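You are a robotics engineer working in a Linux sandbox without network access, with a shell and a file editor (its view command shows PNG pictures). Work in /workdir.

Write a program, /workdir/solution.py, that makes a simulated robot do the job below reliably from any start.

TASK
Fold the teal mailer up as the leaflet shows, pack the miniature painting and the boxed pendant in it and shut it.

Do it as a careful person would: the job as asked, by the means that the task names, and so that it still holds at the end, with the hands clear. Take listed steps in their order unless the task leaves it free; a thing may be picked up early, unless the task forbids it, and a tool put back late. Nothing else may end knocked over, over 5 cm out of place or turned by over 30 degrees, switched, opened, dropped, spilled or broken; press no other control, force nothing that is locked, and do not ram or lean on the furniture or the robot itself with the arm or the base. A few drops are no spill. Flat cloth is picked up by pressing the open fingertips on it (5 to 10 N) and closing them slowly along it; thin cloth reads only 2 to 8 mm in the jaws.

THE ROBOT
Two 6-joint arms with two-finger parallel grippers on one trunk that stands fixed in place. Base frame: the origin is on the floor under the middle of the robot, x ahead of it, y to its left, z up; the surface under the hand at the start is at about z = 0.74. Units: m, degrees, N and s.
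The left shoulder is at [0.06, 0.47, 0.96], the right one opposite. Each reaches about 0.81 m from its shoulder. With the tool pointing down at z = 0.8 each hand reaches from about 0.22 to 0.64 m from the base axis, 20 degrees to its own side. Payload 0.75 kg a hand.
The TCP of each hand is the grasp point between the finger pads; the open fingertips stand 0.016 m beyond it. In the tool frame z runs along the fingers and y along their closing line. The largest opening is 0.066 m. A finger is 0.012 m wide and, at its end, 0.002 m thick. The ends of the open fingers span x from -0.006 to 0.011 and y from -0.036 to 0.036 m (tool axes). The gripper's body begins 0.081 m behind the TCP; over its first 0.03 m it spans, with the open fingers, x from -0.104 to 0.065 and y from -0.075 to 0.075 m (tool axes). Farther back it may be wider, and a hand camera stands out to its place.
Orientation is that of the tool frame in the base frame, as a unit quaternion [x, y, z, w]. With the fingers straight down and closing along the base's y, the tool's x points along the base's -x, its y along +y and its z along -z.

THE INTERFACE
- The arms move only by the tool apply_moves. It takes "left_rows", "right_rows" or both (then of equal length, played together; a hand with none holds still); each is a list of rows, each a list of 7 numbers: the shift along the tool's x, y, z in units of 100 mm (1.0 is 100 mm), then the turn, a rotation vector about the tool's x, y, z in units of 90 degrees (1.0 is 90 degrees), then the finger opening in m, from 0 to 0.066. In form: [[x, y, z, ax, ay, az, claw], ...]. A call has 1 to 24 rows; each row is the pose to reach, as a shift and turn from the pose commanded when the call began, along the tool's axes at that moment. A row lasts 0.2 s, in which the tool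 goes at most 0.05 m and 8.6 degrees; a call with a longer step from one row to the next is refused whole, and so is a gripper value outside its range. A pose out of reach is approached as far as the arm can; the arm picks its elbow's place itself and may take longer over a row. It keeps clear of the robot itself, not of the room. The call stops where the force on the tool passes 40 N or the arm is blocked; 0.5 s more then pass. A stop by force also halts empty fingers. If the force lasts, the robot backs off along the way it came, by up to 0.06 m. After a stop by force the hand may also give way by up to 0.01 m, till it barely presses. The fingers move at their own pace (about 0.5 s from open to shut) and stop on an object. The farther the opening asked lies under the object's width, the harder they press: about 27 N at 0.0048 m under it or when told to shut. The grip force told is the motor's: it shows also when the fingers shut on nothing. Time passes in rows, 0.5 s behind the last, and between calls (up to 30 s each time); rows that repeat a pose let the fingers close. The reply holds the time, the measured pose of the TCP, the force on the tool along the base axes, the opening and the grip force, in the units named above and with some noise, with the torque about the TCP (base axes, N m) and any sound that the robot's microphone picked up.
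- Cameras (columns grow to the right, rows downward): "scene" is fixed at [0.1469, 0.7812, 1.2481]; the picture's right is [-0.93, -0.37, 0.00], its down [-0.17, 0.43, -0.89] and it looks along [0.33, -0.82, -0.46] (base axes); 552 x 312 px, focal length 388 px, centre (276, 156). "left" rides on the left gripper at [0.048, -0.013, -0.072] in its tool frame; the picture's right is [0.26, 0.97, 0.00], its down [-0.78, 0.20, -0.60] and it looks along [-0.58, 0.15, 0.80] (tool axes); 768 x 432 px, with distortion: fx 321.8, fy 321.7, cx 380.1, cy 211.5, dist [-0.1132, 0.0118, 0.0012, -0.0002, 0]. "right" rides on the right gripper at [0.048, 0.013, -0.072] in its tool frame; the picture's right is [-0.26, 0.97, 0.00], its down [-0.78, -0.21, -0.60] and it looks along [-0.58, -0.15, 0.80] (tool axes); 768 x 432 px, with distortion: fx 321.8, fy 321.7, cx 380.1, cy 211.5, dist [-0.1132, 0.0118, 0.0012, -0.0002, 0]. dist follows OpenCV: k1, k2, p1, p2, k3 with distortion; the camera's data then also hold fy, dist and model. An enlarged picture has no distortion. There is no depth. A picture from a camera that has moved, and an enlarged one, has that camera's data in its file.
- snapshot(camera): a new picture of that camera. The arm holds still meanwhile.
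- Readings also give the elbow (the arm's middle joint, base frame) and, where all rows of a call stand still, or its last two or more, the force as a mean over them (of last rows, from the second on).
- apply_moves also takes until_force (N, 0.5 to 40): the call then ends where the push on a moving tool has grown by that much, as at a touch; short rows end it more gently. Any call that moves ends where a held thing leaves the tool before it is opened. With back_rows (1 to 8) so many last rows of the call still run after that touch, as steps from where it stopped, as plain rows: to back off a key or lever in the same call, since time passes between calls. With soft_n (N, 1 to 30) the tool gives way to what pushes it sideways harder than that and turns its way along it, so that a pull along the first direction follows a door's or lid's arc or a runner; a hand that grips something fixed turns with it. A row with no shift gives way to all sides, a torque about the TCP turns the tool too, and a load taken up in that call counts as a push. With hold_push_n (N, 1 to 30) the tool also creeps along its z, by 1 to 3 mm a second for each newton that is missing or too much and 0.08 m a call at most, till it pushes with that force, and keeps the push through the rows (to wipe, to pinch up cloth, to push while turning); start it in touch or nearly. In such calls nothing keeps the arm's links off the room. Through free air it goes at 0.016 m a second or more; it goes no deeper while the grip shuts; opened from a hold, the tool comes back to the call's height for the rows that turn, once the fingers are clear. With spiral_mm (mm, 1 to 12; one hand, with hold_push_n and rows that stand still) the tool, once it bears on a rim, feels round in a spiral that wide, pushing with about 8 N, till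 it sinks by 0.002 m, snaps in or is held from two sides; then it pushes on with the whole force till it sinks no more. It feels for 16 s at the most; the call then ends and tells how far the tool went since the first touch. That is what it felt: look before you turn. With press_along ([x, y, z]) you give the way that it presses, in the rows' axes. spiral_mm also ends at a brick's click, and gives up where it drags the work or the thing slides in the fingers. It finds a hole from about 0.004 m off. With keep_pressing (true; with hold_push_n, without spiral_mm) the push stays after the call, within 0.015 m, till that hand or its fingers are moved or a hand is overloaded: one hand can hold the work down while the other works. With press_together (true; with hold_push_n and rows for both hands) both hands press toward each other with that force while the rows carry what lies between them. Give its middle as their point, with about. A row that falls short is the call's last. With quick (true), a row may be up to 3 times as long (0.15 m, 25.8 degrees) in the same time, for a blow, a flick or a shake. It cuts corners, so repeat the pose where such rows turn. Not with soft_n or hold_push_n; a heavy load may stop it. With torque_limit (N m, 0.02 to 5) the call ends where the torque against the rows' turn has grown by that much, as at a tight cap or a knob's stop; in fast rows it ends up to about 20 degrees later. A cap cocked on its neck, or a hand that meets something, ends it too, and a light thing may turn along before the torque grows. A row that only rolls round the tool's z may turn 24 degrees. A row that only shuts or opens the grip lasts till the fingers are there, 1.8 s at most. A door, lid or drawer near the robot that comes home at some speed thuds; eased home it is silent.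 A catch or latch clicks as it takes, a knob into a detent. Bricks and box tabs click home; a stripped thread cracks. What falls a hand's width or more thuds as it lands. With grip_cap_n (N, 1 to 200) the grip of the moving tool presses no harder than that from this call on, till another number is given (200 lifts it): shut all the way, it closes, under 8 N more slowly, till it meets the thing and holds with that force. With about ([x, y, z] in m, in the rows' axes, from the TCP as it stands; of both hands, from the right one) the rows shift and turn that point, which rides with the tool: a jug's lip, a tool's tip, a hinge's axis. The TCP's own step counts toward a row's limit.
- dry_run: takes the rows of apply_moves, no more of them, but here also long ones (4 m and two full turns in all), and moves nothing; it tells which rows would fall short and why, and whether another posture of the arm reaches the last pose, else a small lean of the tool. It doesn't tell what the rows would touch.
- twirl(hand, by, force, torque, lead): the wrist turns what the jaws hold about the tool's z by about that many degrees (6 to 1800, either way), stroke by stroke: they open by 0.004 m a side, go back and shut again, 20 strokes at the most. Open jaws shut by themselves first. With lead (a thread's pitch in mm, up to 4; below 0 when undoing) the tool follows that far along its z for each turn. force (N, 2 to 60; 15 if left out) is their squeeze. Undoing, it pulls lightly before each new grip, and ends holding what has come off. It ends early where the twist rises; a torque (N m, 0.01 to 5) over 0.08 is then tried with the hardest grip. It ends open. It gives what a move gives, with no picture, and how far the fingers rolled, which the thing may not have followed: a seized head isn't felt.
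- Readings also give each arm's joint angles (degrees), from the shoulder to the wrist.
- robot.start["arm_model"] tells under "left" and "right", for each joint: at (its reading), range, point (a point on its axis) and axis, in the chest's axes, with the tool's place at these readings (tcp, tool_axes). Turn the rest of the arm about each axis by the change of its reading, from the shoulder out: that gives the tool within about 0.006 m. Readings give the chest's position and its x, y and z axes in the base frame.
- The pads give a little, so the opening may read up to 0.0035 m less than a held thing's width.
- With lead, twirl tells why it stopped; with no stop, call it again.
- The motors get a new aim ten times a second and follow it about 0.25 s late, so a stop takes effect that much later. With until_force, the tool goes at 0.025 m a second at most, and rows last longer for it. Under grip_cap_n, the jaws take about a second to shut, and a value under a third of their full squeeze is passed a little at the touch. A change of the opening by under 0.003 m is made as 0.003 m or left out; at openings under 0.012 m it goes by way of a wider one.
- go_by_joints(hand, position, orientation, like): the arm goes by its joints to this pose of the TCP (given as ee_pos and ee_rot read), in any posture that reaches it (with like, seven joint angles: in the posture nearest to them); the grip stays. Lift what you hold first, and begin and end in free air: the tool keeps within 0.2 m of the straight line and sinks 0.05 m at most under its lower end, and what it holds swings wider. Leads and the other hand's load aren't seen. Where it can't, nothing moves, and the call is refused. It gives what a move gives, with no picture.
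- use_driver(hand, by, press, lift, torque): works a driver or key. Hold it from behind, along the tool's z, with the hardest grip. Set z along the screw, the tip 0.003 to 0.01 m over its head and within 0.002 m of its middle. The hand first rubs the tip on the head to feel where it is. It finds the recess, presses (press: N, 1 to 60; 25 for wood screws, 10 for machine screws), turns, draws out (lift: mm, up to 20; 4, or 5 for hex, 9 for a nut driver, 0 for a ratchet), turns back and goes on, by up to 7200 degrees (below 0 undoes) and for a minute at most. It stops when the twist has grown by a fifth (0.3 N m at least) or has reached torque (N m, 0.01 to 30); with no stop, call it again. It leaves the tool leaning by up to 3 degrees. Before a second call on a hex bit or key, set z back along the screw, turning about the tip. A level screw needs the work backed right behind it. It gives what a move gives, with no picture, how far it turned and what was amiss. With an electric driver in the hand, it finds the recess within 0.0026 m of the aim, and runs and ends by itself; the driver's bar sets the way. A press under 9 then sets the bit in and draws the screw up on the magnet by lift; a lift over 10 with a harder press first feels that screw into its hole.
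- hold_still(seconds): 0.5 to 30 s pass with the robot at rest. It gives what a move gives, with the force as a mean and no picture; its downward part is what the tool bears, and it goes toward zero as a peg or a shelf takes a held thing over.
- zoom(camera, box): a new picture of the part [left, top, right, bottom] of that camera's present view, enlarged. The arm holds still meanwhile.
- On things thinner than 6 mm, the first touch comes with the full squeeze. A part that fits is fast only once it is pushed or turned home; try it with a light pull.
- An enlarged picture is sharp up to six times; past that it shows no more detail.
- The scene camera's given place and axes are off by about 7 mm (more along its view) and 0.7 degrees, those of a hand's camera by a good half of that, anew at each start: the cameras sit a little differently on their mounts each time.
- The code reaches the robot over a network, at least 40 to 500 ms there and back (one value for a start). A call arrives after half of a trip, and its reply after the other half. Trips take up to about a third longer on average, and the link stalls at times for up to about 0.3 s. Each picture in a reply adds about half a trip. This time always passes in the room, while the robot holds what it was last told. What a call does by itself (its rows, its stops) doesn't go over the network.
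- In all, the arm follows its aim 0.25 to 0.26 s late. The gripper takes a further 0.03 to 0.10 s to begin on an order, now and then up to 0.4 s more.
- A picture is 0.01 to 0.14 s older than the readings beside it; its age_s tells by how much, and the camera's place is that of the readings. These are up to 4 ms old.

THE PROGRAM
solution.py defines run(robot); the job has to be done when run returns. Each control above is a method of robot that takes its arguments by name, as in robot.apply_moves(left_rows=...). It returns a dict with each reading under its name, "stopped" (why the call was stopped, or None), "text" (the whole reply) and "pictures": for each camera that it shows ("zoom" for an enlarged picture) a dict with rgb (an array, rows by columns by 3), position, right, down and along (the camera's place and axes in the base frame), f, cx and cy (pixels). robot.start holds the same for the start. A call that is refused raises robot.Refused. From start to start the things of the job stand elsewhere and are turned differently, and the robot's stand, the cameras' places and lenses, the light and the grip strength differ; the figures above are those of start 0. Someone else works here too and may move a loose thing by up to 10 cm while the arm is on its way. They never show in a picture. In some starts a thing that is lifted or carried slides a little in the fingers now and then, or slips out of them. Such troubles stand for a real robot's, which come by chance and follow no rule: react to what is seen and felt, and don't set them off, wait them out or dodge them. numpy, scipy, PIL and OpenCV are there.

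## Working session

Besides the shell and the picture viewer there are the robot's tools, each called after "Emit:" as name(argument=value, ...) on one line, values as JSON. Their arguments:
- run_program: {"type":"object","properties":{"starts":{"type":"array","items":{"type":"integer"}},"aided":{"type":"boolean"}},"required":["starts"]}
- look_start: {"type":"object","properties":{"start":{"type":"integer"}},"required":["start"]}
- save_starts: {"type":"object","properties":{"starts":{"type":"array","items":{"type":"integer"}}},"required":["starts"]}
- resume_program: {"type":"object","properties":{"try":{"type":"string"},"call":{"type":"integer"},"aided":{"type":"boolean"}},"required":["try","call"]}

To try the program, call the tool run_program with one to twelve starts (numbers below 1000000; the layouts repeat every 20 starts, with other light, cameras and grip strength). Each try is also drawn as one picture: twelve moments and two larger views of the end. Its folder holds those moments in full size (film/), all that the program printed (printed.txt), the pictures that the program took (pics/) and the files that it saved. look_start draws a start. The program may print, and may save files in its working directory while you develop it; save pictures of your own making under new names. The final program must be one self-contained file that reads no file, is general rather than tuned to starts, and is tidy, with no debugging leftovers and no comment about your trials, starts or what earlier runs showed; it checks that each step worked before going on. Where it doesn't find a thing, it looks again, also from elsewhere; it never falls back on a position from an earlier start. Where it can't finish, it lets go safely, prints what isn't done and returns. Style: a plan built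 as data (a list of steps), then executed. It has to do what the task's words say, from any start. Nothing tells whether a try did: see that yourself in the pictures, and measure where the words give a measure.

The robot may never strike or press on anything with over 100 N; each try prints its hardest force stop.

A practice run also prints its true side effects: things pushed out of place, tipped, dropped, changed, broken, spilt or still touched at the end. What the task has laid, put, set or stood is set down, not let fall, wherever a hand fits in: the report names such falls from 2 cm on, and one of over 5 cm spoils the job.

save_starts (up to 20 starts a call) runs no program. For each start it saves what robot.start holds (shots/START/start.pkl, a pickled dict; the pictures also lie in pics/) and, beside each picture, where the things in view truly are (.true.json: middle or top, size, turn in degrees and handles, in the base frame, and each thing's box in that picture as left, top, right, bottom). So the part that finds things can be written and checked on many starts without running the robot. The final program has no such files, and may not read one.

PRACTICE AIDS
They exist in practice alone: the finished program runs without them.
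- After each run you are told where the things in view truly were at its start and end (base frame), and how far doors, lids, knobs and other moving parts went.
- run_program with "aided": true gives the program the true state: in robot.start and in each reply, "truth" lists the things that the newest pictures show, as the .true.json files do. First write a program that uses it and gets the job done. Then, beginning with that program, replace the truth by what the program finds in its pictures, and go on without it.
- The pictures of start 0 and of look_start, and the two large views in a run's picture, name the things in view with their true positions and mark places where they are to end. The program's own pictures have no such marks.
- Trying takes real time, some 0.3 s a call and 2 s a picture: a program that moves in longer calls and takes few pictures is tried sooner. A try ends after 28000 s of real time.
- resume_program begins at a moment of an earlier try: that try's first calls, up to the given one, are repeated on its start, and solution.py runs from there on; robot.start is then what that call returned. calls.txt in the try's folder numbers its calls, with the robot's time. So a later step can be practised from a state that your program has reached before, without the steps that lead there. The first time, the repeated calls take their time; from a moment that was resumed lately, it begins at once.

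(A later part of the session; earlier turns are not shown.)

```bash
cd /workdir && cat dev/job.py | sed -n 420,860p
```

```text
        return self.is_bent(wall, 79.5) and wall not in self.dragged

    def straighten_front_wall(self, side):
        hand = self.worker(side, 'inside')
        box = hand.box
        self.fly((hand, box.at(190, -30, 90), box.lean(-20, 44, -79), 0.0))
        self.fly((hand, box.at(135, -85, 50)))
        self.fly((hand, box.at(76, -82, 28)))
        self.doubt(['front wall'], 84, range(60, 97, 3))
        self.go(hand, (box.at(76, -59, 28), None, None, box.along(2 * Y)), speed=0.006, rest=1)
        self.dragged.discard('front wall')
        self.go(hand, (box.at(76, -80, 28),), (box.at(150, -85, 60),), speed=0.015)
        self.withdraw(hand)

    def straighten_back_wall(self, side):
        hand = self.worker(side, 'inside')
        box = hand.box
        self.reach_behind_lid(hand, 62)
        self.doubt(['back wall'], 82, range(60, 97, 3))
        self.go(hand, self.behind_lid(box, 78, 0.3), self.behind_lid(box, 92, 0.5), speed=0.012, rest=1)
        self.dragged.discard('back wall')
        self.go(hand, self.behind_lid(box, 75), (self.behind_lid(box, 75)[0] + box.along(0.06, 0, 0.03),), speed=0.02)
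        self.withdraw(hand)

    def lid_pose(self):
        """Where the lid's hinge is, and how far the lid tips toward the front."""
        wall = self.mailer['back wall']
        return np.array([0, 51.6 + 58.8 * cos(wall), 1.5 + 58.8 * sin(wall)]), wall + self.mailer['lid'] - 90

    def lid_is_clear(self):
        """Whether a side that is being raised will pass the lid's wing."""
        self.look()
        return self.hands[1].box.local(self.mailer.point('lid', 0, 165))[1] > 52

    def straighten_lid(self, side):
        hand = self.worker(side, 'inside')
        box, (hinge, start) = hand.box, self.lid_pose()

        def stop(angle, force=0):
            return box.at(hinge + 78 * up(angle) + 4 * up(angle + 90) + 84 * X), None, None, box.along(Y) * force

        self.fly((hand, box.at(170, -20, 150), box.lean(-70, 33, -90), 0.0))
        self.fly((hand, stop(start + 12)[0]))
        self.doubt(['lid'], 3, range(-15, 22, 3))
        self.go(hand, stop(0, 1.5), stop(-12, 2), stop(-24, 2), speed=0.008)
        self.dwell(3)
        self.go(hand, stop(start + 12), (box.at(170, -20, 150),), speed=0.015)
        self.withdraw(hand)

    # The ears and the sides

    def fold_ear(self, side, end):
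        hand = self.worker(side, 'inside')
        box, name, wall, front = hand.box, f'{hand.name} {end} ear', f'{end} wall', end == 'front'
        sign, slope = -1 if front else 1, self.mailer[wall]
        first, last = np.array([(-20, 44, -79), (3, 43, -160)] if front else [(25, 47, -11), (-25, 49, -117)], float)
        upward, inward = np.array([0, sign * cos(slope), sin(slope)]), np.array([0, -sign * sin(slope), cos(slope)])

        def stop(angle, off=0, force=0):
            out = sin(angle) * X - cos(angle) * inward
            off += np.interp(angle, [0, 40, 80, 152], [8, 5, 4, 6] if front else [6, 4, 4, 6])
            point = [85, 51.5 * sign, 1.5] + 15 * upward + 37 * (cos(angle) * X + sin(angle) * inward) + off * out
            return box.at(point), box.lean(*(first + (last - first) * np.clip(angle / 152, 0, 1))), 0.0, -box.along(out) * force

        p, R, *_ = stop(-12, 6) if front else stop(-10, 3)
        self.fly((hand, box.at(200, 0, 110), R, 0.0))
        self.fly((hand, p + box.along(0.045, -0.007 if front else 0.002, 0.035)))
        self.fly((hand, p))
        self.doubt([wall], slope - 8, slope + np.arange(-21, 7, 3))
        self.doubt([name], 92, range(-15, 121, 3))
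        self.dragged.add(wall)
        self.go(hand, stop(0, 0, 1), *[stop(angle, 0, 2) for angle in range(15, 80, 15)], speed=0.008)
        self.go(hand, *[stop(angle, 0, 1.8) for angle in (90, 105, 120, 135, 150, 154)], speed=0.008)
        self.dwell(6)
        self.go(hand, *[stop(angle, 2) for angle in (130, 110, 90)], stop(80, 5), (box.at(150, 10 * sign, 70),), speed=0.015)
        self.watch_side(hand)

    def crease_side(self, side):
        hand = self.worker(side, 'inside')
        box, edge, way = hand.box, (211, -26, -1), heading(182)
        self.fly((hand, box.at(215, -20, 100), box.tool(0, 7, -6, -1), OPEN))
        self.doubt(side_hinges(hand)[1:], 8, np.arange(0, 25, 1.5))
        self.catch(hand, edge[:2], 0, box.tool(0, 7, -6, -1), 9 * way)
        for angle in (10, 20, 30, 39, 48):
            push = box.along(way) * np.interp(angle, [25, 48], [9, 5])
            self.braced(hand, (box.at(swung(INNER_HINGE, edge, angle)), None, None, push), speed=0.005)
        self.braced(hand, (box.at(swung(INNER_HINGE, edge, 30)), None, None, box.along(way)), (box.at(222, -26, 25),),
                    (box.at(235, -26, 60),), speed=0.01)
        self.watch_side(hand)

    def roll_side(self, side):
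        """Raise the outer wall, roll the inner wall over the ears and pinch it home."""
        hand = self.hands[side]
        box, (outer, top, inner) = hand.box, side_hinges(hand)
        rolled, half_rolled = self.is_rolled(side), self.mailer[top] + self.mailer[inner] > 70
        self.clicks_before.setdefault(side, self.clicks)

        def tool(lean):
            return box.tool(0, lean, np.interp(lean, [0, 1, 6, 30], [-23, -25, -25, -3]), -1)

        def stop(angle, radius, lean, force, gap=None):
            out, over = np.array([cos(angle), 0, sin(angle)]), np.clip(angle - 30, angle / 3, 90)
            point = swung(((88.3, 0, 60.4), -Y), (88.3, -4 - 3 * (angle > 120), 67.4), over) + radius * np.cross(out, Y) + 2.5 * out
            return box.at(point), tool(lean), gap or min(OPEN, (90.5 - point[0]) / cos(lean) / 1000), -box.along(out) * force

        if not rolled:
            self.worker(side, 'inside')
        self.doubt([outer, top, inner], (90, 89, 89), SIDE_ANGLES)
        self.dragged |= {'front wall', 'back wall'}
        if rolled:
            self.release()
            self.fly((hand, box.at(85, -25, 90), tool(0), 0.04))
            self.go(hand, (box.at(85, -8, 45),), (box.at(85, -4, 14),), speed=0.015)
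        else:
            if not half_rolled:
                self.scoop_side(hand)
                for row in ((32, 3.5, 36, 2.5), (45, 4.5, 34, 8), (65, 6.5, 29, 10)):     # close to the hinge, or the wrong crease gives
                    self.braced(hand, stop(*row, 0.022), speed=0.004)
                first = [(90, 8.5, 24, 9), (105, 12, 21, 8)]
            else:
                hand.lead_with(tool(35), box.along(X))
                self.fly((hand, box.at(190, -4, 70), tool(35), OPEN))
                self.go(hand, (box.at(150, -4, 30),), (box.at(120, -4, 34),), (box.at(91, -4, 36), None, None, box.along(-2 * X)), speed=0.008)
                hand.finger, first = -hand.finger, [(90, 4, 22, 8), (100, 5, 20, 18), (110, 9, 19, 12)]
            for row in (*first, (118, 17, 18, 6), (133, 30, 12, 3.5)):
                self.braced(hand, stop(*row), speed=0.006)
            self.release()
            for row in ((145, 42, 6, 2), (152, 50, 1, 1)):
                self.go(hand, stop(*row), speed=0.006)
        self.seat_side(hand, tool(0))
        if self.is_rolled(side):
            self.press_side(hand)

    def scoop_side(self, hand):
        box = hand.box
        hand.lead_with(box.tool(0, 0, -5, -1), box.along(-X))
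        self.fly((hand, box.at(240, -4, 60), box.tool(0, 36, -5, -1), 0.0))
        self.fly((hand, box.at(230, -4, 16)))
        self.fly((hand, box.at(224, -4, 6)))
        self.braced(hand, (box.at(207, -4, 6), None, None, box.along(-X)), speed=0.005)
        for angle, radius, lean in ((10, 116, 38), (20, 113, 42), (40, 110, 45), (60, 104, 45), (75, 92, 42), (88, 80, 38)):
            self.braced(hand, (box.at(swung(SIDE_HINGE, (88.3 + radius, -4, -1), angle)), box.tool(0, lean, -5, -1),
                               0.022 * (angle > 70), box.along(-2, 0, 0.6)), speed=0.01)

    def seat_side(self, hand, R):
        """Pinch the double wall shut and slide the grip down, which draws the tab into its slot."""
        box, clicks = hand.box, self.clicks
        hand.lead_with(R, box.along(X))
        for height in (11, 10, 9, 9, 9, 9):
            self.go(hand, (box.at(90, -4, height), R, 0.0), rest=3)
            if hand.opening < 0.012:
                break
            self.go(hand, (None, None, hand.opening + 0.004), rest=1)
        else:
            raise Trouble(f'the {hand.name} inner wall is jammed')
        for grip, push in ((9, 10), (12, 17)):
            if self.clicks == clicks:
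                lower = np.maximum(hand.tip() - 0.006 * Z, [-1, -1, TABLE + 0.008])
                self.go(hand, (lower, None, None, -push * Z), speed=0.002, rest=3, grip_cap_n=grip)
        self.go(hand, (None,))
        hand.finger, hand.gap, hand.goal = 0, 0.009, (hand.pose()[0], R)
        self.go(hand, (None, None, 0.02), (None, None, OPEN), rest=3, grip_cap_n=200)
        self.go(hand, (box.at(92, -6, 45),), (box.at(98, -15, 110),), speed=0.012)
        self.watch_side(hand)

    def press_side(self, hand):
        box = hand.box
        self.fly((hand, box.at(110, -30, 100), box.tool(90, -22, 0, -1), 0.0))
        self.fly((hand, box.at(83, -5, 76)))
        self.go(hand, (box.at(83, -4, 64),), speed=0.004)
        self.go(hand, (None, None, None, -16 * Z), rest=2)
        self.go(hand, (None,), (box.at(86, -20, 85),), (box.at(120, -40, 110),))
        self.withdraw(hand)

    def is_rolled(self, side):
        self.look()
        outer, top, inner = side_hinges(self.hands[side])
        return self.mailer[outer] > (66 if self.has_clicked(side) else 74) and self.mailer[top] + self.mailer[inner] > 116

    def has_clicked(self, side):
        return self.clicks > self.clicks_before.get(side, np.inf)

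    def is_locked(self, side):
        """Whether the side stands rolled and its tab was heard to click."""
        if not (self.is_rolled(side) and self.has_clicked(side)):
            return False
        fixed = [*side_hinges(self.hands[side]), *(f'{HAND_OF[side]} {end} ear' for end in ('front', 'back'))]
        self.mailer.bend(fixed, [90, 92, 87, 89, 89])
        self.loose -= set(fixed)
        self.dragged.clear()
        return True

    # The contents and the lid

    def fold_wing(self, side):
        """Sweep the wing round with one finger, then pinch it against the lid, so that it stays square."""
        hand = self.worker(side, 'box')
        box, name = hand.box, f'{hand.name} lid wing'
        lid, R = box.local(self.mailer.point('lid', 0, 162))[1] - 1.5, box.tool(90, 0, -72, 1)

        def stop(angle):
            out = np.array([sin(angle), cos(angle), 0])
            give = np.interp(angle, [0, 15, 20, 60, 90, 120], [4, -4.5, -4.5, -0.8, 0, 2])
            point = np.array([77.2 + 44 * cos(angle), lid + give - 44 * sin(angle), 112]) + 1.5 * out
            gap = min(OPEN, (lid + np.interp(angle, [90, 120], [25, 4]) - point[1]) / 1000)
            return box.at(point), R, gap, -3 * box.along(out * [1, angle < 90, 1])

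        angles = [angle for angle in (0, 15, 35, 55, 75, 95, 115, 135) if angle > min(self.mailer[name], 80) - 25]
        first = box.at(119, lid + 14, 112) if angles[0] == 0 else stop(angles[0])[0]
        hand.lead_with(R, box.along(-Y))
        self.fly((hand, first + box.along(0.05, 0, 0.013), R, OPEN))
        self.fly((hand, first))
        self.doubt([name], 94, range(0, 121, 3))
        for angle in angles:
            self.braced(hand, stop(angle), speed=0.008)
        self.go(hand, (box.at(24, lid - 21.3, 112), None, 0.0233), speed=0.008)
        self.go(hand, (box.at(26, lid - 6, 112), None, 0.007), speed=0.005, rest=6)
        self.go(hand, (box.at(26, lid - 26, 112), None, 0.04), (box.at(28, lid - 40, 112), None, OPEN), speed=0.006)
        self.go(hand, (box.at(58, lid - 57, 112),), speed=0.006)
        self.go(hand, (box.at(140, lid - 57, 125),))
        self.withdraw(hand)

    def is_packed(self, name):
        """Whether the item lies in the mailer and leaves room for what is still to come."""
        item = self.items[name]
        self.release()
        self.look()
        if item.floor == TABLE:
            self.find(item)
        return item.floor > TABLE and (abs(self.hands[1].box.local(item.centre)[0] - self.slots[item]) < 12
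                                       or all(other.floor > TABLE for other in self.items.values()))

    def pack(self, name):
        item, box = self.items[name], self.hands[1].box
        hand, x, outside = self.hands[1 if box.local(item.centre)[0] > 0 else -1], self.slots[item], item.floor == TABLE
        if outside and not self.is_handy(item):
            return self.move_aside(name)
        self.pick(hand, item, box.lean(*REACHING_IN))
        self.go(hand, (hand.aim() + 0.07 * Z,), speed=0.015)
        if outside:
            self.fly((hand, box.at(130 * hand.side, -60, 95), box.lean(*REACHING_IN)))
            self.look()
        self.fly((hand, box.at(x, -30, 93), box.tool(0, -8 * np.sign(x), -REACHING_IN[1], 1)))    # leaning off the side wall
        self.fly((hand, box.at(x, -6, 79)))
        self.go(hand, (box.at(x, -4, 50),), (box.at(x, 2, 23),), speed=0.012)
        self.set_down(hand, box.at(x, 2, 6.5))
        self.go(hand, (box.at(x, -1, 35),), (box.at(x, -25, 95),), speed=0.02)
        self.peek(hand, item)

    def lid_worker(self):
        """The hand nearer the lid, once the other one backs the mailer; and the lid's pose."""
        return self.worker(-1 if self.mailer.point('lid', 0, 110)[1] > 0.025 else 1, 'behind'), *self.lid_pose()

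    def bend_tuck_flap(self):
        hand, hinge, lid = self.lid_worker()
        box, start = hand.box, max(0, self.mailer['tuck flap'])

        def stop(angle, radius=22, gap=0.003, down=0):
            tilt = lid + min(5, angle / 3)
            R = box.axes @ turn(X, angle + tilt) @ box.axes.T @ box.tool(90, 0, -22, -1)
            return box.at(hinge + 99.5 * up(tilt) + radius * up(angle + tilt) + (0.4 * radius - 3.8) * X), R, gap, -down * Z

        self.fly((hand, box.at(150, 20, 240), stop(start)[1], 0.03))
        self.fly((hand, *stop(start, 70, 0.03)[:3]))
        self.fly((hand, *stop(start, 22, 0.03)[:3]))
        self.doubt(['lid'], self.mailer['lid'], range(-9, 16, 3))
        self.doubt(['tuck flap'], 47, range(0, 91, 3))
        hand.squeeze = 0.004
        self.go(hand, stop(start), rest=3)
        self.go(hand, stop(start, down=5.5))
        for last in (30, 60, 87):
            if last > start:
                self.go(hand, *[stop(angle, down=5.5) for angle in (last - 20, last - 10, last) if angle > start])
        self.dwell(3)
        self.go(hand, *[stop(angle, down=3) for angle in (77, 67, 57)], stop(47))
        hand.squeeze = 0.0
        self.go(hand, stop(47, 22, 0.02), rest=1)
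        self.go(hand, stop(47, 75, 0.02))
        self.go(hand, (hand.aim() + box.along(0.1, 0, 0.02),))
        self.withdraw(hand)

    def shut_lid(self):
        """Wedge lid and tuck flap between the open fingers, lower the flap in behind the front wall, press the lid home."""
        hand, hinge, start = self.lid_worker()
        box, hinge, tuck = hand.box, hinge + 2 * X, self.mailer['tuck flap']

        def wedge(lid, flap, radius=45, slack=0, share=1):
            arm, lean = radius * up(lid + flap) + 1.5 * up(lid + flap - 90), np.interp(lid, [5, 16, 54, 60], [0, 6, 25, 27])
            gap = (1.5 - arm @ up(lid - 90)) / cos(lid - lean) + slack
            push = -4.5 * up(lid + flap - 90) - 2.8 * up(lid - 90) * (slack < 10)
            return box.at(hinge + 99.5 * up(lid) + arm), box.tool(90, -lean, -15, -1), min(OPEN, gap / 1000), share * box.along(push)

        def on_top(lid, lean, force):
            return (box.at(hinge + 61 * up(lid) + 1.5 * up(lid - 90)), box.tool(90, -lean, -15, -1), OPEN,
                    -box.along(up(lid - 90)) * force)

        tucked_in = start > 62 and start + tuck > 164
        p, R, *_ = on_top(min(start, 85), 6, 0) if tucked_in else wedge(start, tuck)
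        hand.lead_with(R, box.along(Y if tucked_in else -Y))
        self.fly((hand, p + box.along(0.13, 0, 0.05), R, OPEN))
        self.fly((hand, p + box.along(0.01, 0, 0.05)))
        self.fly((hand, p + 0.008 * Z))
        self.doubt(['lid', 'tuck flap'], (91, 88), LID_ANGLES)
        if not tucked_in:
            bending = [(min(start + more, max(start - more, 46)), flap, *rest) for more, flap, *rest in
                       ((2, 60, 45, 30, 0.3), (3, 80, 45, 15, 0.8), (5, 98, 45, 4), (8, 109)) if flap > tuck]
            lowering = [row for row in ((16, 109), (25, 110), (35, 111, 44), (44, 113, 42), (50, 115, 40), (56, 115, 37),
                                        (61, 115, 35), (66, 115, 31)) if row[0] > min(start + 8, 46)]
            self.track(hand, [wedge(*row) for row in bending + lowering], 0.007, 4)
            if hand.tip()[2] - hand.aim()[2] > 0.008:
                self.go(hand, wedge(50, 115, 40), wedge(35, 100, 45, 10, 0), wedge(30, 70, 50, 30, 0), speed=0.007)
                raise Trouble('the tuck flap is caught on the front wall')
            self.track(hand, [wedge(72, 108, 23, 3, 0.8)], 0.005, 4)
            hand.finger *= -1
        self.track(hand, [on_top(78, 6, 4), on_top(85, 4, 5), on_top(90, 2, 6)], 0.005, 4)
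        self.go(hand, on_top(91, 2, 10))
        self.dwell(8)
        self.lid_sank = hand.tip()[2] - hand.aim()[2] < 0.005
        self.go(hand, (None,), (hand.aim() + 0.08 * Z,), speed=0.01)
        self.withdraw(hand)
        self.release()

    def is_shut(self):
        self.look()
        return self.lid_sank and self.mailer['back wall'] + self.mailer['lid'] > 172

    # Running the plan

    def relax(self, hand):
        """Bring the command back to where the hand has got to."""
        hand.finger, hand.gap = 0, hand.load.width if hand.load else max(hand.opening, 0)
        hand.goal, hand.push = forward(hand.side, hand.command, hand.trim), np.zeros(3)
        self.go(hand, (hand.tip(), hand.pose()[1]), speed=0.015, spin=4)

    def let_go(self, hand):
        item = hand.load
        if item:
            place = self.parking_place(hand, item)
            self.go(hand, (np.r_[hand.aim()[:2], TABLE + 0.09],), speed=0.015)
            self.fly((hand, place + 0.09 * Z))
            self.go(hand, (place + 0.02 * Z,), speed=0.015)
            self.set_down(hand, place)
        elif hand is not self.holder and hand.gap > 0.0015:
            hand.squeeze = 0.0
            self.go(hand, (None, None, min(OPEN, hand.gap + 0.03)), rest=2, grip_cap_n=200)

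    def back_off(self, hand):
        back = hand.aim() - 0.07 * hand.goal[1][:, 2]
        back[0] = max(back[0], min(hand.aim()[0], 0.3))
        self.go(hand, (back,), (np.maximum(back, [0.28, -1, TABLE + 0.1]),), speed=0.012)

    def recover(self):
        """Let go of everything, setting down what is carried, and take the hands to their lookouts."""
        for hand in sorted(set(self.hands.values()) - self.watching, key=lambda hand: hand is self.holder):
            for move in (self.relax, self.let_go, self.back_off):
                with suppress(Trouble):
                    move(hand)
            if hand.load:
                raise Trouble(f'the {hand.load.name} cannot be set down')
            self.withdraw(hand)
        self.holder = None

    def carry_out(self, step):
        """Work at a step till its test is met; tell whether it is."""
        for attempt in range(step.tries + 1):
            try:
                if set(self.hands.values()) - self.watching - {self.holder} and self.surveyed:
                    self.recover()
                if step.test[0](self, *step.test[1:]):
                    return True
                if attempt == step.tries:
                    break
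                if step.place and not self.lies_at(step.place, 0.022 if attempt < 2 else 0.01):
                    self.drag(step.place)
                for helpful in step.first:
                    self.carry_out(helpful)
                step.action[0](self, *step.action[1:])
            except (Trouble, self.robot.Refused) as trouble:
                print(f'{step.text}: {trouble}')
        return False


# A step's action is repeated till its test is met. Before each try the mailer is drawn to its place, and the steps
# listed as first are seen to.
Step = namedtuple('Step', 'text action test place tries needed first', defaults=(None, 5, True, ()))
CONTENTS = ('miniature painting', 'boxed pendant')


def make_plan():
    def fold(text, action, hinge, least, place=None, **more):
        return Step(text, action, (Job.is_bent, hinge, least), place, **more)

    clear_away = [Step(f'move the {name} out of the way', (Job.move_aside, name), (Job.lies_ready, name)) for name in CONTENTS]
    centre = Step('draw the mailer to the middle', (Job.drag, 'home'), (Job.lies_at, 'home'), tries=3, needed=False)
    plan = [Step('find the things', (Job.survey,), (lambda job: job.surveyed,)),
            *clear_away,
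            Step('lay the mailer straight', (Job.drag, 'flat'), (Job.lies_at, 'flat'), tries=7, needed=False),
            fold('crease the front wall', (Job.crease_front_wall,), 'front wall', 3.5, 'flat'),
            fold('fold the front wall up', (Job.fold_front_wall,), 'front wall', 72, 'flat'),
            fold('firm up the front wall', (Job.fold_front_wall,), 'front wall', 81, 'flat', tries=2, needed=False),
            Step('crease the back wall', (Job.crease_back_wall,), (Job.is_lifted, 'lid', 0, 197, 3), 'flat', needed=False),
            fold('lift the back wall', (Job.lift_back_wall,), 'back wall', 18, 'flat'),
            fold('fold the back wall up', (Job.fold_back_wall,), 'back wall', 68, 'flat'),
            centre,
            fold('firm up the back wall', (Job.fold_back_wall,), 'back wall', 80, 'home', tries=2, needed=False)]
    plan += [fold(f'fold the {HAND_OF[side]} {end} ear in', (Job.fold_ear, side, end), f'{HAND_OF[side]} {end} ear', 76, 'home')
             for side in (1, -1) for end in ('back', 'front')]
    plan += clear_away
    for side in (-1, 1):
        word = HAND_OF[side]
        upright = [Step('set the front wall upright', (Job.straighten_front_wall, side), (Job.is_upright, 'front wall'), tries=2),
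                   Step('set the back wall upright', (Job.straighten_back_wall, side), (Job.is_upright, 'back wall'), tries=2),
                   Step('set the lid upright', (Job.straighten_lid, side), (Job.lid_is_clear,), tries=2 * (side > 0))]
        plan += [Step(f'crease the {word} side', (Job.crease_side, side), (Job.is_lifted, f'{word} inner wall', side * 211, 0, 10), 'home'),
                 Step(f'roll the {word} side in', (Job.roll_side, side), (Job.is_locked, side), 'home', tries=6, first=upright)]
    plan.append(centre)
    plan += [fold(f'fold the {HAND_OF[side]} lid wing', (Job.fold_wing, side), f'{HAND_OF[side]} lid wing', 84) for side in (1, -1)]
    plan += [Step(f'pack the {name}', (Job.pack, name), (Job.is_packed, name), tries=7) for name in CONTENTS]
    return plan + [fold('bend the tuck flap', (Job.bend_tuck_flap,), 'tuck flap', 35),
                   Step('shut the lid', (Job.shut_lid,), (Job.is_shut,))]


def run(robot):
    job, plan = Job(robot), make_plan()
    for number, step in enumerate(plan):
        if not job.carry_out(step) and step.needed:
            try:
                job.recover()
            except (Trouble, robot.Refused) as trouble:
                print(f'The hands could not be drawn clear: {trouble}')
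            print('Not done:', '; '.join(later.text for later in plan[number:] if later.needed))
            return
    print('The mailer is folded, packed and shut.')
```

```bash
cd /workdir && cat dev/see.py
```

```text
def rectangle(x0, x1, y0, y1):
    return [(x0, y0), (x1, y0), (x1, y1), (x0, y1)]


def mailer_parts():
    """name: (parent, a point of the hinge, its axis, outline), in mm on the flat blank; x to its right, y to its lid."""
    tuck = [(72.4, 209.1), (72.4, 238), (70, 251), (63, 259), (52, 263)]
    parts = {'base': (None, None, None, rectangle(-89.1, 89.1, -52.2, 52.4)),
             'front wall': ('base', (0, -51.4), (-1, 0), rectangle(-85.8, 85.8, -110.4, -50.6)),
             'back wall': ('base', (0, 51.6), (1, 0), rectangle(-85.8, 85.8, 50.8, 111.2)),
             'lid': ('back wall', (0, 110.4), (1, 0), rectangle(-78, 78, 109.6, 210.7)),
             'tuck flap': ('lid', (0, 209.9), (1, 0), tuck + [(-x, y) for x, y in tuck[::-1]])}
    ear = [(84.2, 54.3), (130, 54.3), (132.6, 57.5), (132.6, 93), (106.5, 107), (84.2, 108.5)]
    for side, word in HAND_OF.items():
        for name, parent, x, outline in (
                ('front ear', 'front wall', 85, [(x, -y) for x, y in ear]),
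                ('back ear', 'back wall', 85, ear),
                ('outer wall', 'base', 88.3, rectangle(87.5, 148, -53, 53)),
                ('wall top', f'{word} outer wall', 147.2, rectangle(146.4, 155, -49, 49)),
                ('inner wall', f'{word} wall top', 154.2, [(153.4, -48.7), (211.1, -46), (211.1, 46), (153.4, 48.7)]),
                ('lid wing', 'lid', 77.2, [(76.4, 112), (90, 115), (100, 121.6), (110, 131.5), (120, 144.5),
                                           (126.9, 155), (126.9, 185.5), (76.4, 204.3)])):
            parts[f'{word} {name}'] = (parent, (side * x, 0), (0, -side), [(side * x, y) for x, y in outline])
    return parts


def teal(r, g, b):
    return (g - r > 0.1 * (g + r) + 10) & (b < 1.3 * g) & (g < 1.4 * b), g - r


def purple(r, g, b):
    """The painting's colour, and the pale patches amid it."""
    level = (b - g + np.minimum(r - g, 0)) / (b + g + 20)
    amid = cv2.blur(np.float32((level > 0.09) & (b > 1.05 * r)), (61, 61)) > 0.03
    mask = (level > 0.06) & (b > 0.97 * r) | amid & (level > 0.005) & (b > 110)
    return cv2.morphologyEx(np.uint8(mask), cv2.MORPH_OPEN, disc(3)) > 0, 300 * np.minimum(level, 0.12)


def pink(r, g, b):
    return (b - g > 0.02 * (b + g) + 3) & (r > 1.12 * g) & (r >= b), b - g


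def disc(size):
    return cv2.getStructuringElement(cv2.MORPH_ELLIPSE, (size, size))


def unit(v):
    return v / np.maximum(np.linalg.norm(v, axis=-1, keepdims=True), 1e-12)


def sample(image, uv, outside=0):
    flat = np.clip(uv.reshape(-1, 2), -9, 9999).astype(np.float32)
    out = [cv2.remap(image, part[None], None, cv2.INTER_LINEAR, borderValue=outside)[0]
           for part in np.split(flat, range(30000, len(flat), 30000)) if len(part)]
    return np.concatenate(out or [np.zeros(0)]).reshape(uv.shape[:-1])


class View:
    """A picture and where it was taken from."""

    def __init__(self, picture, trim, hand=None):
        self.picture, self.trim, self.side = picture, trim, hand.side if hand else 0
        self.q = hand.q if hand else None
        self.f = picture['f']
        self.slip = np.zeros(6)     # this picture's own shift and turn, beyond the trim
        self.rgb = cv2.GaussianBlur(np.asarray(picture['rgb'], np.float32), (0, 0), 0.7).transpose(2, 0, 1)
        r, g, b = self.rgb
        grey = ((abs(r - g) < 0.06 * (r + g) + 7) & (abs(g - b) < 0.08 * (g + b) + 7) & (r - b < 0.07 * (r + b) + 4)
                & (g < 125))
        self.machine = cv2.dilate(cv2.morphologyEx(grey.astype(np.uint8), cv2.MORPH_OPEN, disc(9)), disc(5)) > 0
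        self.maps = {}
        self.settle()

    def settle(self, slip=None):
        """Work out the camera's place and axes, and how they change with its trim and slip."""
        if slip is not None:
            self.slip[:] = slip
        place = np.array(self.picture['position'], float)
        axes = Rot.from_matrix(np.array([self.picture[k] for k in ('right', 'down', 'along')]).T).as_matrix()
        R, self.motion = np.eye(3), np.zeros((6, 18))
        if self.side:
            (p0, R0), (p, R, points, joints) = forward(self.side, self.q), chain(self.side, self.q, self.trim)
            place, axes = p + R @ R0.T @ (place - p0), R @ R0.T @ axes
            self.motion[:, :6] = np.c_[np.cross(joints, place - points), joints].T
            self.motion[:, 6:12] = np.eye(6)
            self.motion[:3, 9:12] = np.cross(np.eye(3), place - points[0]).T
        self.motion[:3, 12:15] = self.motion[3:, 15:] = R
        self.place = place + R @ self.trim[12:15] + self.slip[:3]
        self.axes = rotation(self.slip[3:]) @ rotation(R @ self.trim[15:]) @ axes

    def pixels(self, points):
        x, y, z = np.moveaxis((points - self.place) @ self.axes, -1, 0)
        x, y = x / np.maximum(z, 1e-3), y / np.maximum(z, 1e-3)
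        k1, k2, p1, p2, k3 = self.picture.get('dist', np.zeros(5))
        r2 = np.minimum(x * x + y * y, 4)
        k = 1 + r2 * (k1 + r2 * (k2 + r2 * k3))
        x, y = x * k + 2 * p1 * x * y + p2 * (r2 + 2 * x * x), y * k + p1 * (r2 + 2 * y * y) + 2 * p2 * x * y
        return np.stack([self.f * x + self.picture['cx'] - 0.5,
                         self.picture.get('fy', self.f) * y + self.picture['cy'] - 0.5], -1)

    def shows(self, colour):
        """Per pixel: 1 in this colour, -1 not, 0 where something may hide it; and the colour's slopes."""
        if colour not in self.maps:
            mask, level = colour(*self.rgb)
            hidden = self.machine
            if colour is not teal:
                mask = cv2.morphologyEx(mask.astype(np.uint8), cv2.MORPH_CLOSE, disc(9)) > 0
                if not self.side:
                    hidden = hidden | (cv2.dilate(np.uint8(teal(*self.rgb)[0]), disc(5)) > 0)
            self.maps[colour] = (np.where(mask, 1, np.where(hidden, 0, -1)).astype(np.float32),
                                 *(cv2.Sobel(level, cv2.CV_32F, *d) / 8 for d in ((1, 0), (0, 1))))
        return self.maps[colour]


class Thing:
    """Convex plates hinged to one another, standing on the table. State: x, y, yaw and each hinge's angle."""

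    def __init__(self, name, colour, thickness, parts, cut=False):
        self.name, self.colour, self.parts, self.names = name, colour, parts, list(parts)
        self.thickness, self.floor = thickness / 1000, TABLE
        self.state = np.zeros(2 + len(parts))
        self.lying = 0      # the part that lies flat on the table
        outlines = [cv2.convexHull(np.float32(part[3]))[:, 0].astype(float) / 1000 for part in parts.values()]

        def inside(p, outline):
            return cv2.pointPolygonTest(np.float32(outline * 1000), tuple(p * 1000), False) > 0

        self.moves = np.eye(len(parts), dtype=bool)     # [part, hinge]: whether that hinge carries that part
        self.planes, rims, face = [], [], []
        for i, (outline, (parent, *_)) in enumerate(zip(outlines, parts.values())):
            if parent:
                self.moves[i] |= self.moves[self.names.index(parent)]
            planes = [(0, 0, 1, self.thickness, 1), (0, 0, -1, 0, 1)]
            for a, b in zip(outline, np.roll(outline, -1, 0)):
                d, n = unit(b - a), max(1, round(np.linalg.norm(b - a) / (0.005 if cut else 0.002)))
                crease = any(inside((a + b) / 2, other) for other in outlines if other is not outline)
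                planes.append((d[1], -d[0], 0, d[1] * a[0] - d[0] * a[1], crease or not cut))
                rims += [(i, *(a + (b - a) * (k + 0.5) / n), z, *d, 0) for k in range(n) for z in (0, self.thickness)]
            self.planes.append(np.array(planes, float))
            step = 0.016 if cut else 0.008
            grid = np.mgrid[-0.3:0.3:step, -0.3:0.3:step].reshape(2, -1).T + step / 2
            grid = grid[(grid @ self.planes[i][2:, :2].T < self.planes[i][2:, 3]).all(1)]
            face += [(i, *p, z) for p in grid for z in ((self.thickness,) if cut else (0, self.thickness))]
        self.rims, self.face = np.array(rims), np.array(face)

    @property
    def centre(self):
        return np.array([*self.state[:2], self.floor])

    @property
    def yaw(self):
        return np.degrees(self.state[2])

    def __getitem__(self, name):
        return np.degrees(self.state[2 + self.names.index(name)])

    def bend(self, hinges, deg):
        self.state[[2 + self.names.index(name) for name in hinges]] = np.radians(deg)

    def point(self, name, x, y):
        """Where this point (mm on the flat blank) of that part's underside is."""
        return self.placed(np.array([[self.names.index(name), x / 1000, y / 1000, 0]]))[0]

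    def frames(self):
        """Each part's axes and origin, and a point and the direction of its hinge (of the first: the upright)."""
        R, t, point, axis = [rot_z(self.state[2])], [self.centre], [self.centre], [np.array([0, 0, 1.0])]
        for (parent, pivot, way, _), angle in zip(list(self.parts.values())[1:], self.state[3:]):
            k, pivot, way = self.names.index(parent), np.array([*np.divide(pivot, 1000), self.thickness / 2]), np.array([*way, 0.0])
            point.append(t[k] + R[k] @ pivot)
            axis.append(R[k] @ way)
            R.append(R[k] @ rotation(way * angle))
            t.append(point[-1] - R[-1] @ pivot)
        R, t, point, axis = map(np.array, (R, t, point, axis))
        if self.lying:
            back, pivot = R[0] @ R[self.lying].T, point[self.lying].copy()
            R, t = back @ R, (t - pivot) @ back.T + pivot
            point[1:], axis[1:] = (point[1:] - pivot) @ back.T + pivot, axis[1:] @ back.T
        return R, t, point, axis

    def placed(self, rows, frames=None):
        R, t, *_ = frames or self.frames()
        part = rows[:, 0].astype(int)
        return np.einsum('nij,nj->ni', R[part], rows[:, 1:4]) + t[part]

    def cast(self, origin, rays, frames):
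        """How far each ray goes till it meets the thing, and whether it meets its colour there."""
        far, coloured = np.full(len(rays), 9.0), np.zeros(len(rays), bool)
        for planes, R, t in zip(self.planes, *frames[:2]):
            normals = planes[:, :3] @ R.T
            toward = normals @ rays.T
            reach = (planes[:, 3] - 5e-5 - normals @ (origin - t))[:, None] / (toward + 1e-12)
            entries = np.where(toward < 0, reach, -np.inf)
            entry = entries.max(0)
            hit = (entry > 0) & (entry < far) & (entry < np.where(toward < 0, np.inf, reach).min(0))
            far[hit], coloured[hit] = entry[hit], planes[entries[:, hit].argmax(0), 4] > 0
        return far, coloured

    def match(self, view, radius, only=None, overlaps=True):
        """For the edges that this view should show: their parts, how many pixels off each is found (nan: not
        found), how that changes with the state and with the camera, and how uncertain it is."""
        frames, (shown, slope_u, slope_v) = self.frames(), view.shows(self.colour)
        rims = self.rims if only is None else self.rims[only[self.rims[:, 0].astype(int)]]
        points = self.placed(rims, frames)
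        keep = sample(abs(shown), view.pixels(points)) > (0.5 if radius < 8 else -1)
        rims, points = rims[keep], points[keep]
        part, rays = rims[:, 0].astype(int), unit(points - view.place)
        far = np.linalg.norm(points - view.place, axis=1)
        out = unit(np.cross(rays, np.einsum('nij,nj->ni', frames[0][part], rims[:, 4:])))
        probes = rays + out * np.array([0, -2.5, -0.8, 0.8, 2.5])[:, None, None] / view.f
        met, coloured = (a.reshape(5, -1) for a in self.cast(view.place, probes.reshape(-1, 3), frames))
        border = (coloured[1] == coloured[2]) & (coloured[2] != coloured[3]) & (coloured[3] == coloured[4])
        overlap = coloured[1] & coloured[4] & (abs(met[2] - met[3]) > 0.012) & (overlaps and radius < 8)
        keep = (met[0] > far - 0.001) & (border | overlap) & (far > 0.03)
        part, points, far, overlap, out = (a[keep] for a in (part, points, far, overlap, out * np.where(coloured[1], 1, -1)[:, None]))

        uv = view.pixels(points)
        way = view.pixels(points + out * far[:, None] / view.f) - uv
        steps = np.arange(-radius - 3, radius + 4)
        line = uv[:, None] + way[:, None] * steps[:, None]
        seen, gu, gv = (sample(image, line) for image in (shown, slope_u, slope_v))
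        fall = -(gu * way[:, :1] + gv * way[:, 1:])
        fall[overlap] = abs(fall[overlap])
        before, peak, after = fall[:, 2:-4], fall[:, 3:-3], fall[:, 4:-2]
        sides = np.where(overlap[:, None], np.minimum(seen[:, :-6], seen[:, 6:]) > 0, (seen[:, 1:-5] > 0) & (seen[:, 5:-1] < -0.3))
        found = ((peak >= before) & (peak > after) & (peak > 3) & sides
                 & (peak > 0.75 * np.hypot(gu, gv)[:, 3:-3] * np.linalg.norm(way, axis=1)[:, None]))
        offsets = steps[3:-3] + 0.5 * (before - after) / np.minimum(before - 2 * peak + after, -1e-6)
        nearest = np.where(found, abs(offsets), np.inf).argmin(1)
        offset = np.where(found.any(1), offsets[np.arange(len(uv)), nearest], np.nan)
        keep = found.any(1) | (abs(seen[:, radius:radius + 7]).min(1) > 0.01) & (abs(seen[:, radius:radius + 7]).mean(1) > 0.7)

        pull = out * view.f / far[:, None]
        moves = self.moves[part] - 1.0 * (self.moves[self.lying] & ~self.moves[0])
        by_turns = np.einsum('ni,nki->nk', pull, np.cross(frames[3], points[:, None] - frames[2])) * moves
        by_camera = -np.c_[pull, np.cross(points - view.place, pull)]
        noise = np.hypot(0.5 + 0.6 * overlap, 0.0005 * view.f / far)
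        return [a[keep] for a in (part, offset, np.c_[pull[:, :2], by_turns], by_camera, noise)]

    def evidence(self, views, only=None, radius=3, overlaps=False):
        """How many border points are found where they should be, and how many are looked for."""
        matches = [self.match(view, radius, only, overlaps) for view in views]
        return sum((abs(m[1]) < radius - 2 + 1.5 * m[4]).sum() for m in matches), sum(len(m[1]) for m in matches)

    def search(self, views, reach, step, swing, stride):
        """Move to the place within reach (m) and swing (degrees) that covers most of the colour; tell how well."""
        points = self.placed(self.face) - self.centre
        shifts = np.mgrid[-reach:reach + 1e-6:step, -reach:reach + 1e-6:step, 0:1].reshape(3, -1).T
        turns = np.arange(-swing, swing + 1e-6, stride)
        scores = np.array([sum(sample(view.shows(self.colour)[0],
                                      view.pixels(self.centre + shifts[:, None] + points @ yawed(a).T)).mean(1)
                               for view in views) for a in turns])
        scores -= 0.004 * ((shifts ** 2).sum(1) / reach ** 2 + (turns[:, None] / max(swing, 1)) ** 2)
        a, k = np.unravel_index(scores.argmax(), scores.shape)
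        self.state[:3] += [*shifts[k, :2], np.radians(turns[a])]
        return scores.max()

    def cover(self, views):
        """The share of its faces, as far as they may be seen, that shows its colour."""
        seen = np.array([sample(view.shows(self.colour)[0], view.pixels(self.placed(self.face))) for view in views])
        return (seen > 0.5).sum() / max(1, (abs(seen) > 0.5).sum())

    def carried(self, hinges):
        return self.moves[:, [self.names.index(name) for name in hinges]].any(1)

    def scan(self, views, hinges, options, only):
        """Give these hinges those of the angles that the pictures bear out best; in doubt, what they have."""
        scores, expected = [], [self[name] for name in hinges]
        for angles in options:
            self.bend(hinges, angles)
            good, tried = self.evidence(views, only, 4, overlaps=True)
            scores.append(good - 0.4 * tried - 0.05 * np.abs(np.subtract(angles, expected)).mean())
        self.bend(hinges, options[np.argmax(scores)])

    def fit(self, views, spread, radii, slip=(0.0006, 0.15), trims=(), only=None):
        """Fit the state (known to within spread) and these camera trims to the borders; tell the state's spread."""
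        n = len(self.state)
        blocks = [self.state, *(trim for trim, _ in trims), *(view.slip for view in views)]
        means = np.r_[self.state, np.zeros(18 * len(trims) + 6 * len(views))]
        prior = np.r_[spread, *(s for _, s in trims), np.tile(np.repeat([slip[0], np.radians(slip[1])], 3), len(views))] ** -2.0
        for radius in radii:
            rows = []
            for i, view in enumerate(views):
                _, offset, by_state, by_camera, noise = self.match(view, radius, only)
                J = np.zeros((len(offset), len(means)))
                J[:, :n] = by_state
                for k, (trim, _) in enumerate(trims):
                    if trim is view.trim:
                        J[:, n + 18 * k:][:, :18] = by_camera @ view.motion
                J[:, len(means) - 6 * len(views) + 6 * i:][:, :6] = by_camera
                rows.append(np.c_[offset, noise, J][np.isfinite(offset)])
            rows = np.concatenate(rows)
            offset, noise, J, change = rows[:, 0], rows[:, 1], rows[:, 2:], np.zeros(len(means))
            for tolerance in (radius, radius / 2, radius / 4, radius / 6, radius / 6):
                weight = 1 / (1 + ((offset - J @ change) / np.maximum(tolerance, noise)) ** 2) ** 2 / (2 * noise) ** 2
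                information = J.T @ (J * weight[:, None]) + np.diag(prior)
                change = np.linalg.solve(information, J.T @ (weight * offset) + prior * (means - np.concatenate(blocks)))
            for block, part in zip(blocks, np.split(change, np.cumsum([len(b) for b in blocks]))):
                block += part
            for view in views:
                view.settle()
        return np.sqrt(np.diag(np.linalg.inv(information))[:n])


class Item(Thing):
    """A small flat box, to be gripped across its width."""

    def __init__(self, name, colour, width, length, height):
        outline = rectangle(-width / 2, width / 2, -length / 2, length / 2)
        super().__init__(name, colour, height, {'body': (None, None, None, outline)})
        self.width, self.radius = width / 1000, np.hypot(width, length) / 2000
        self.symmetry = 90 if width == length else 180
```

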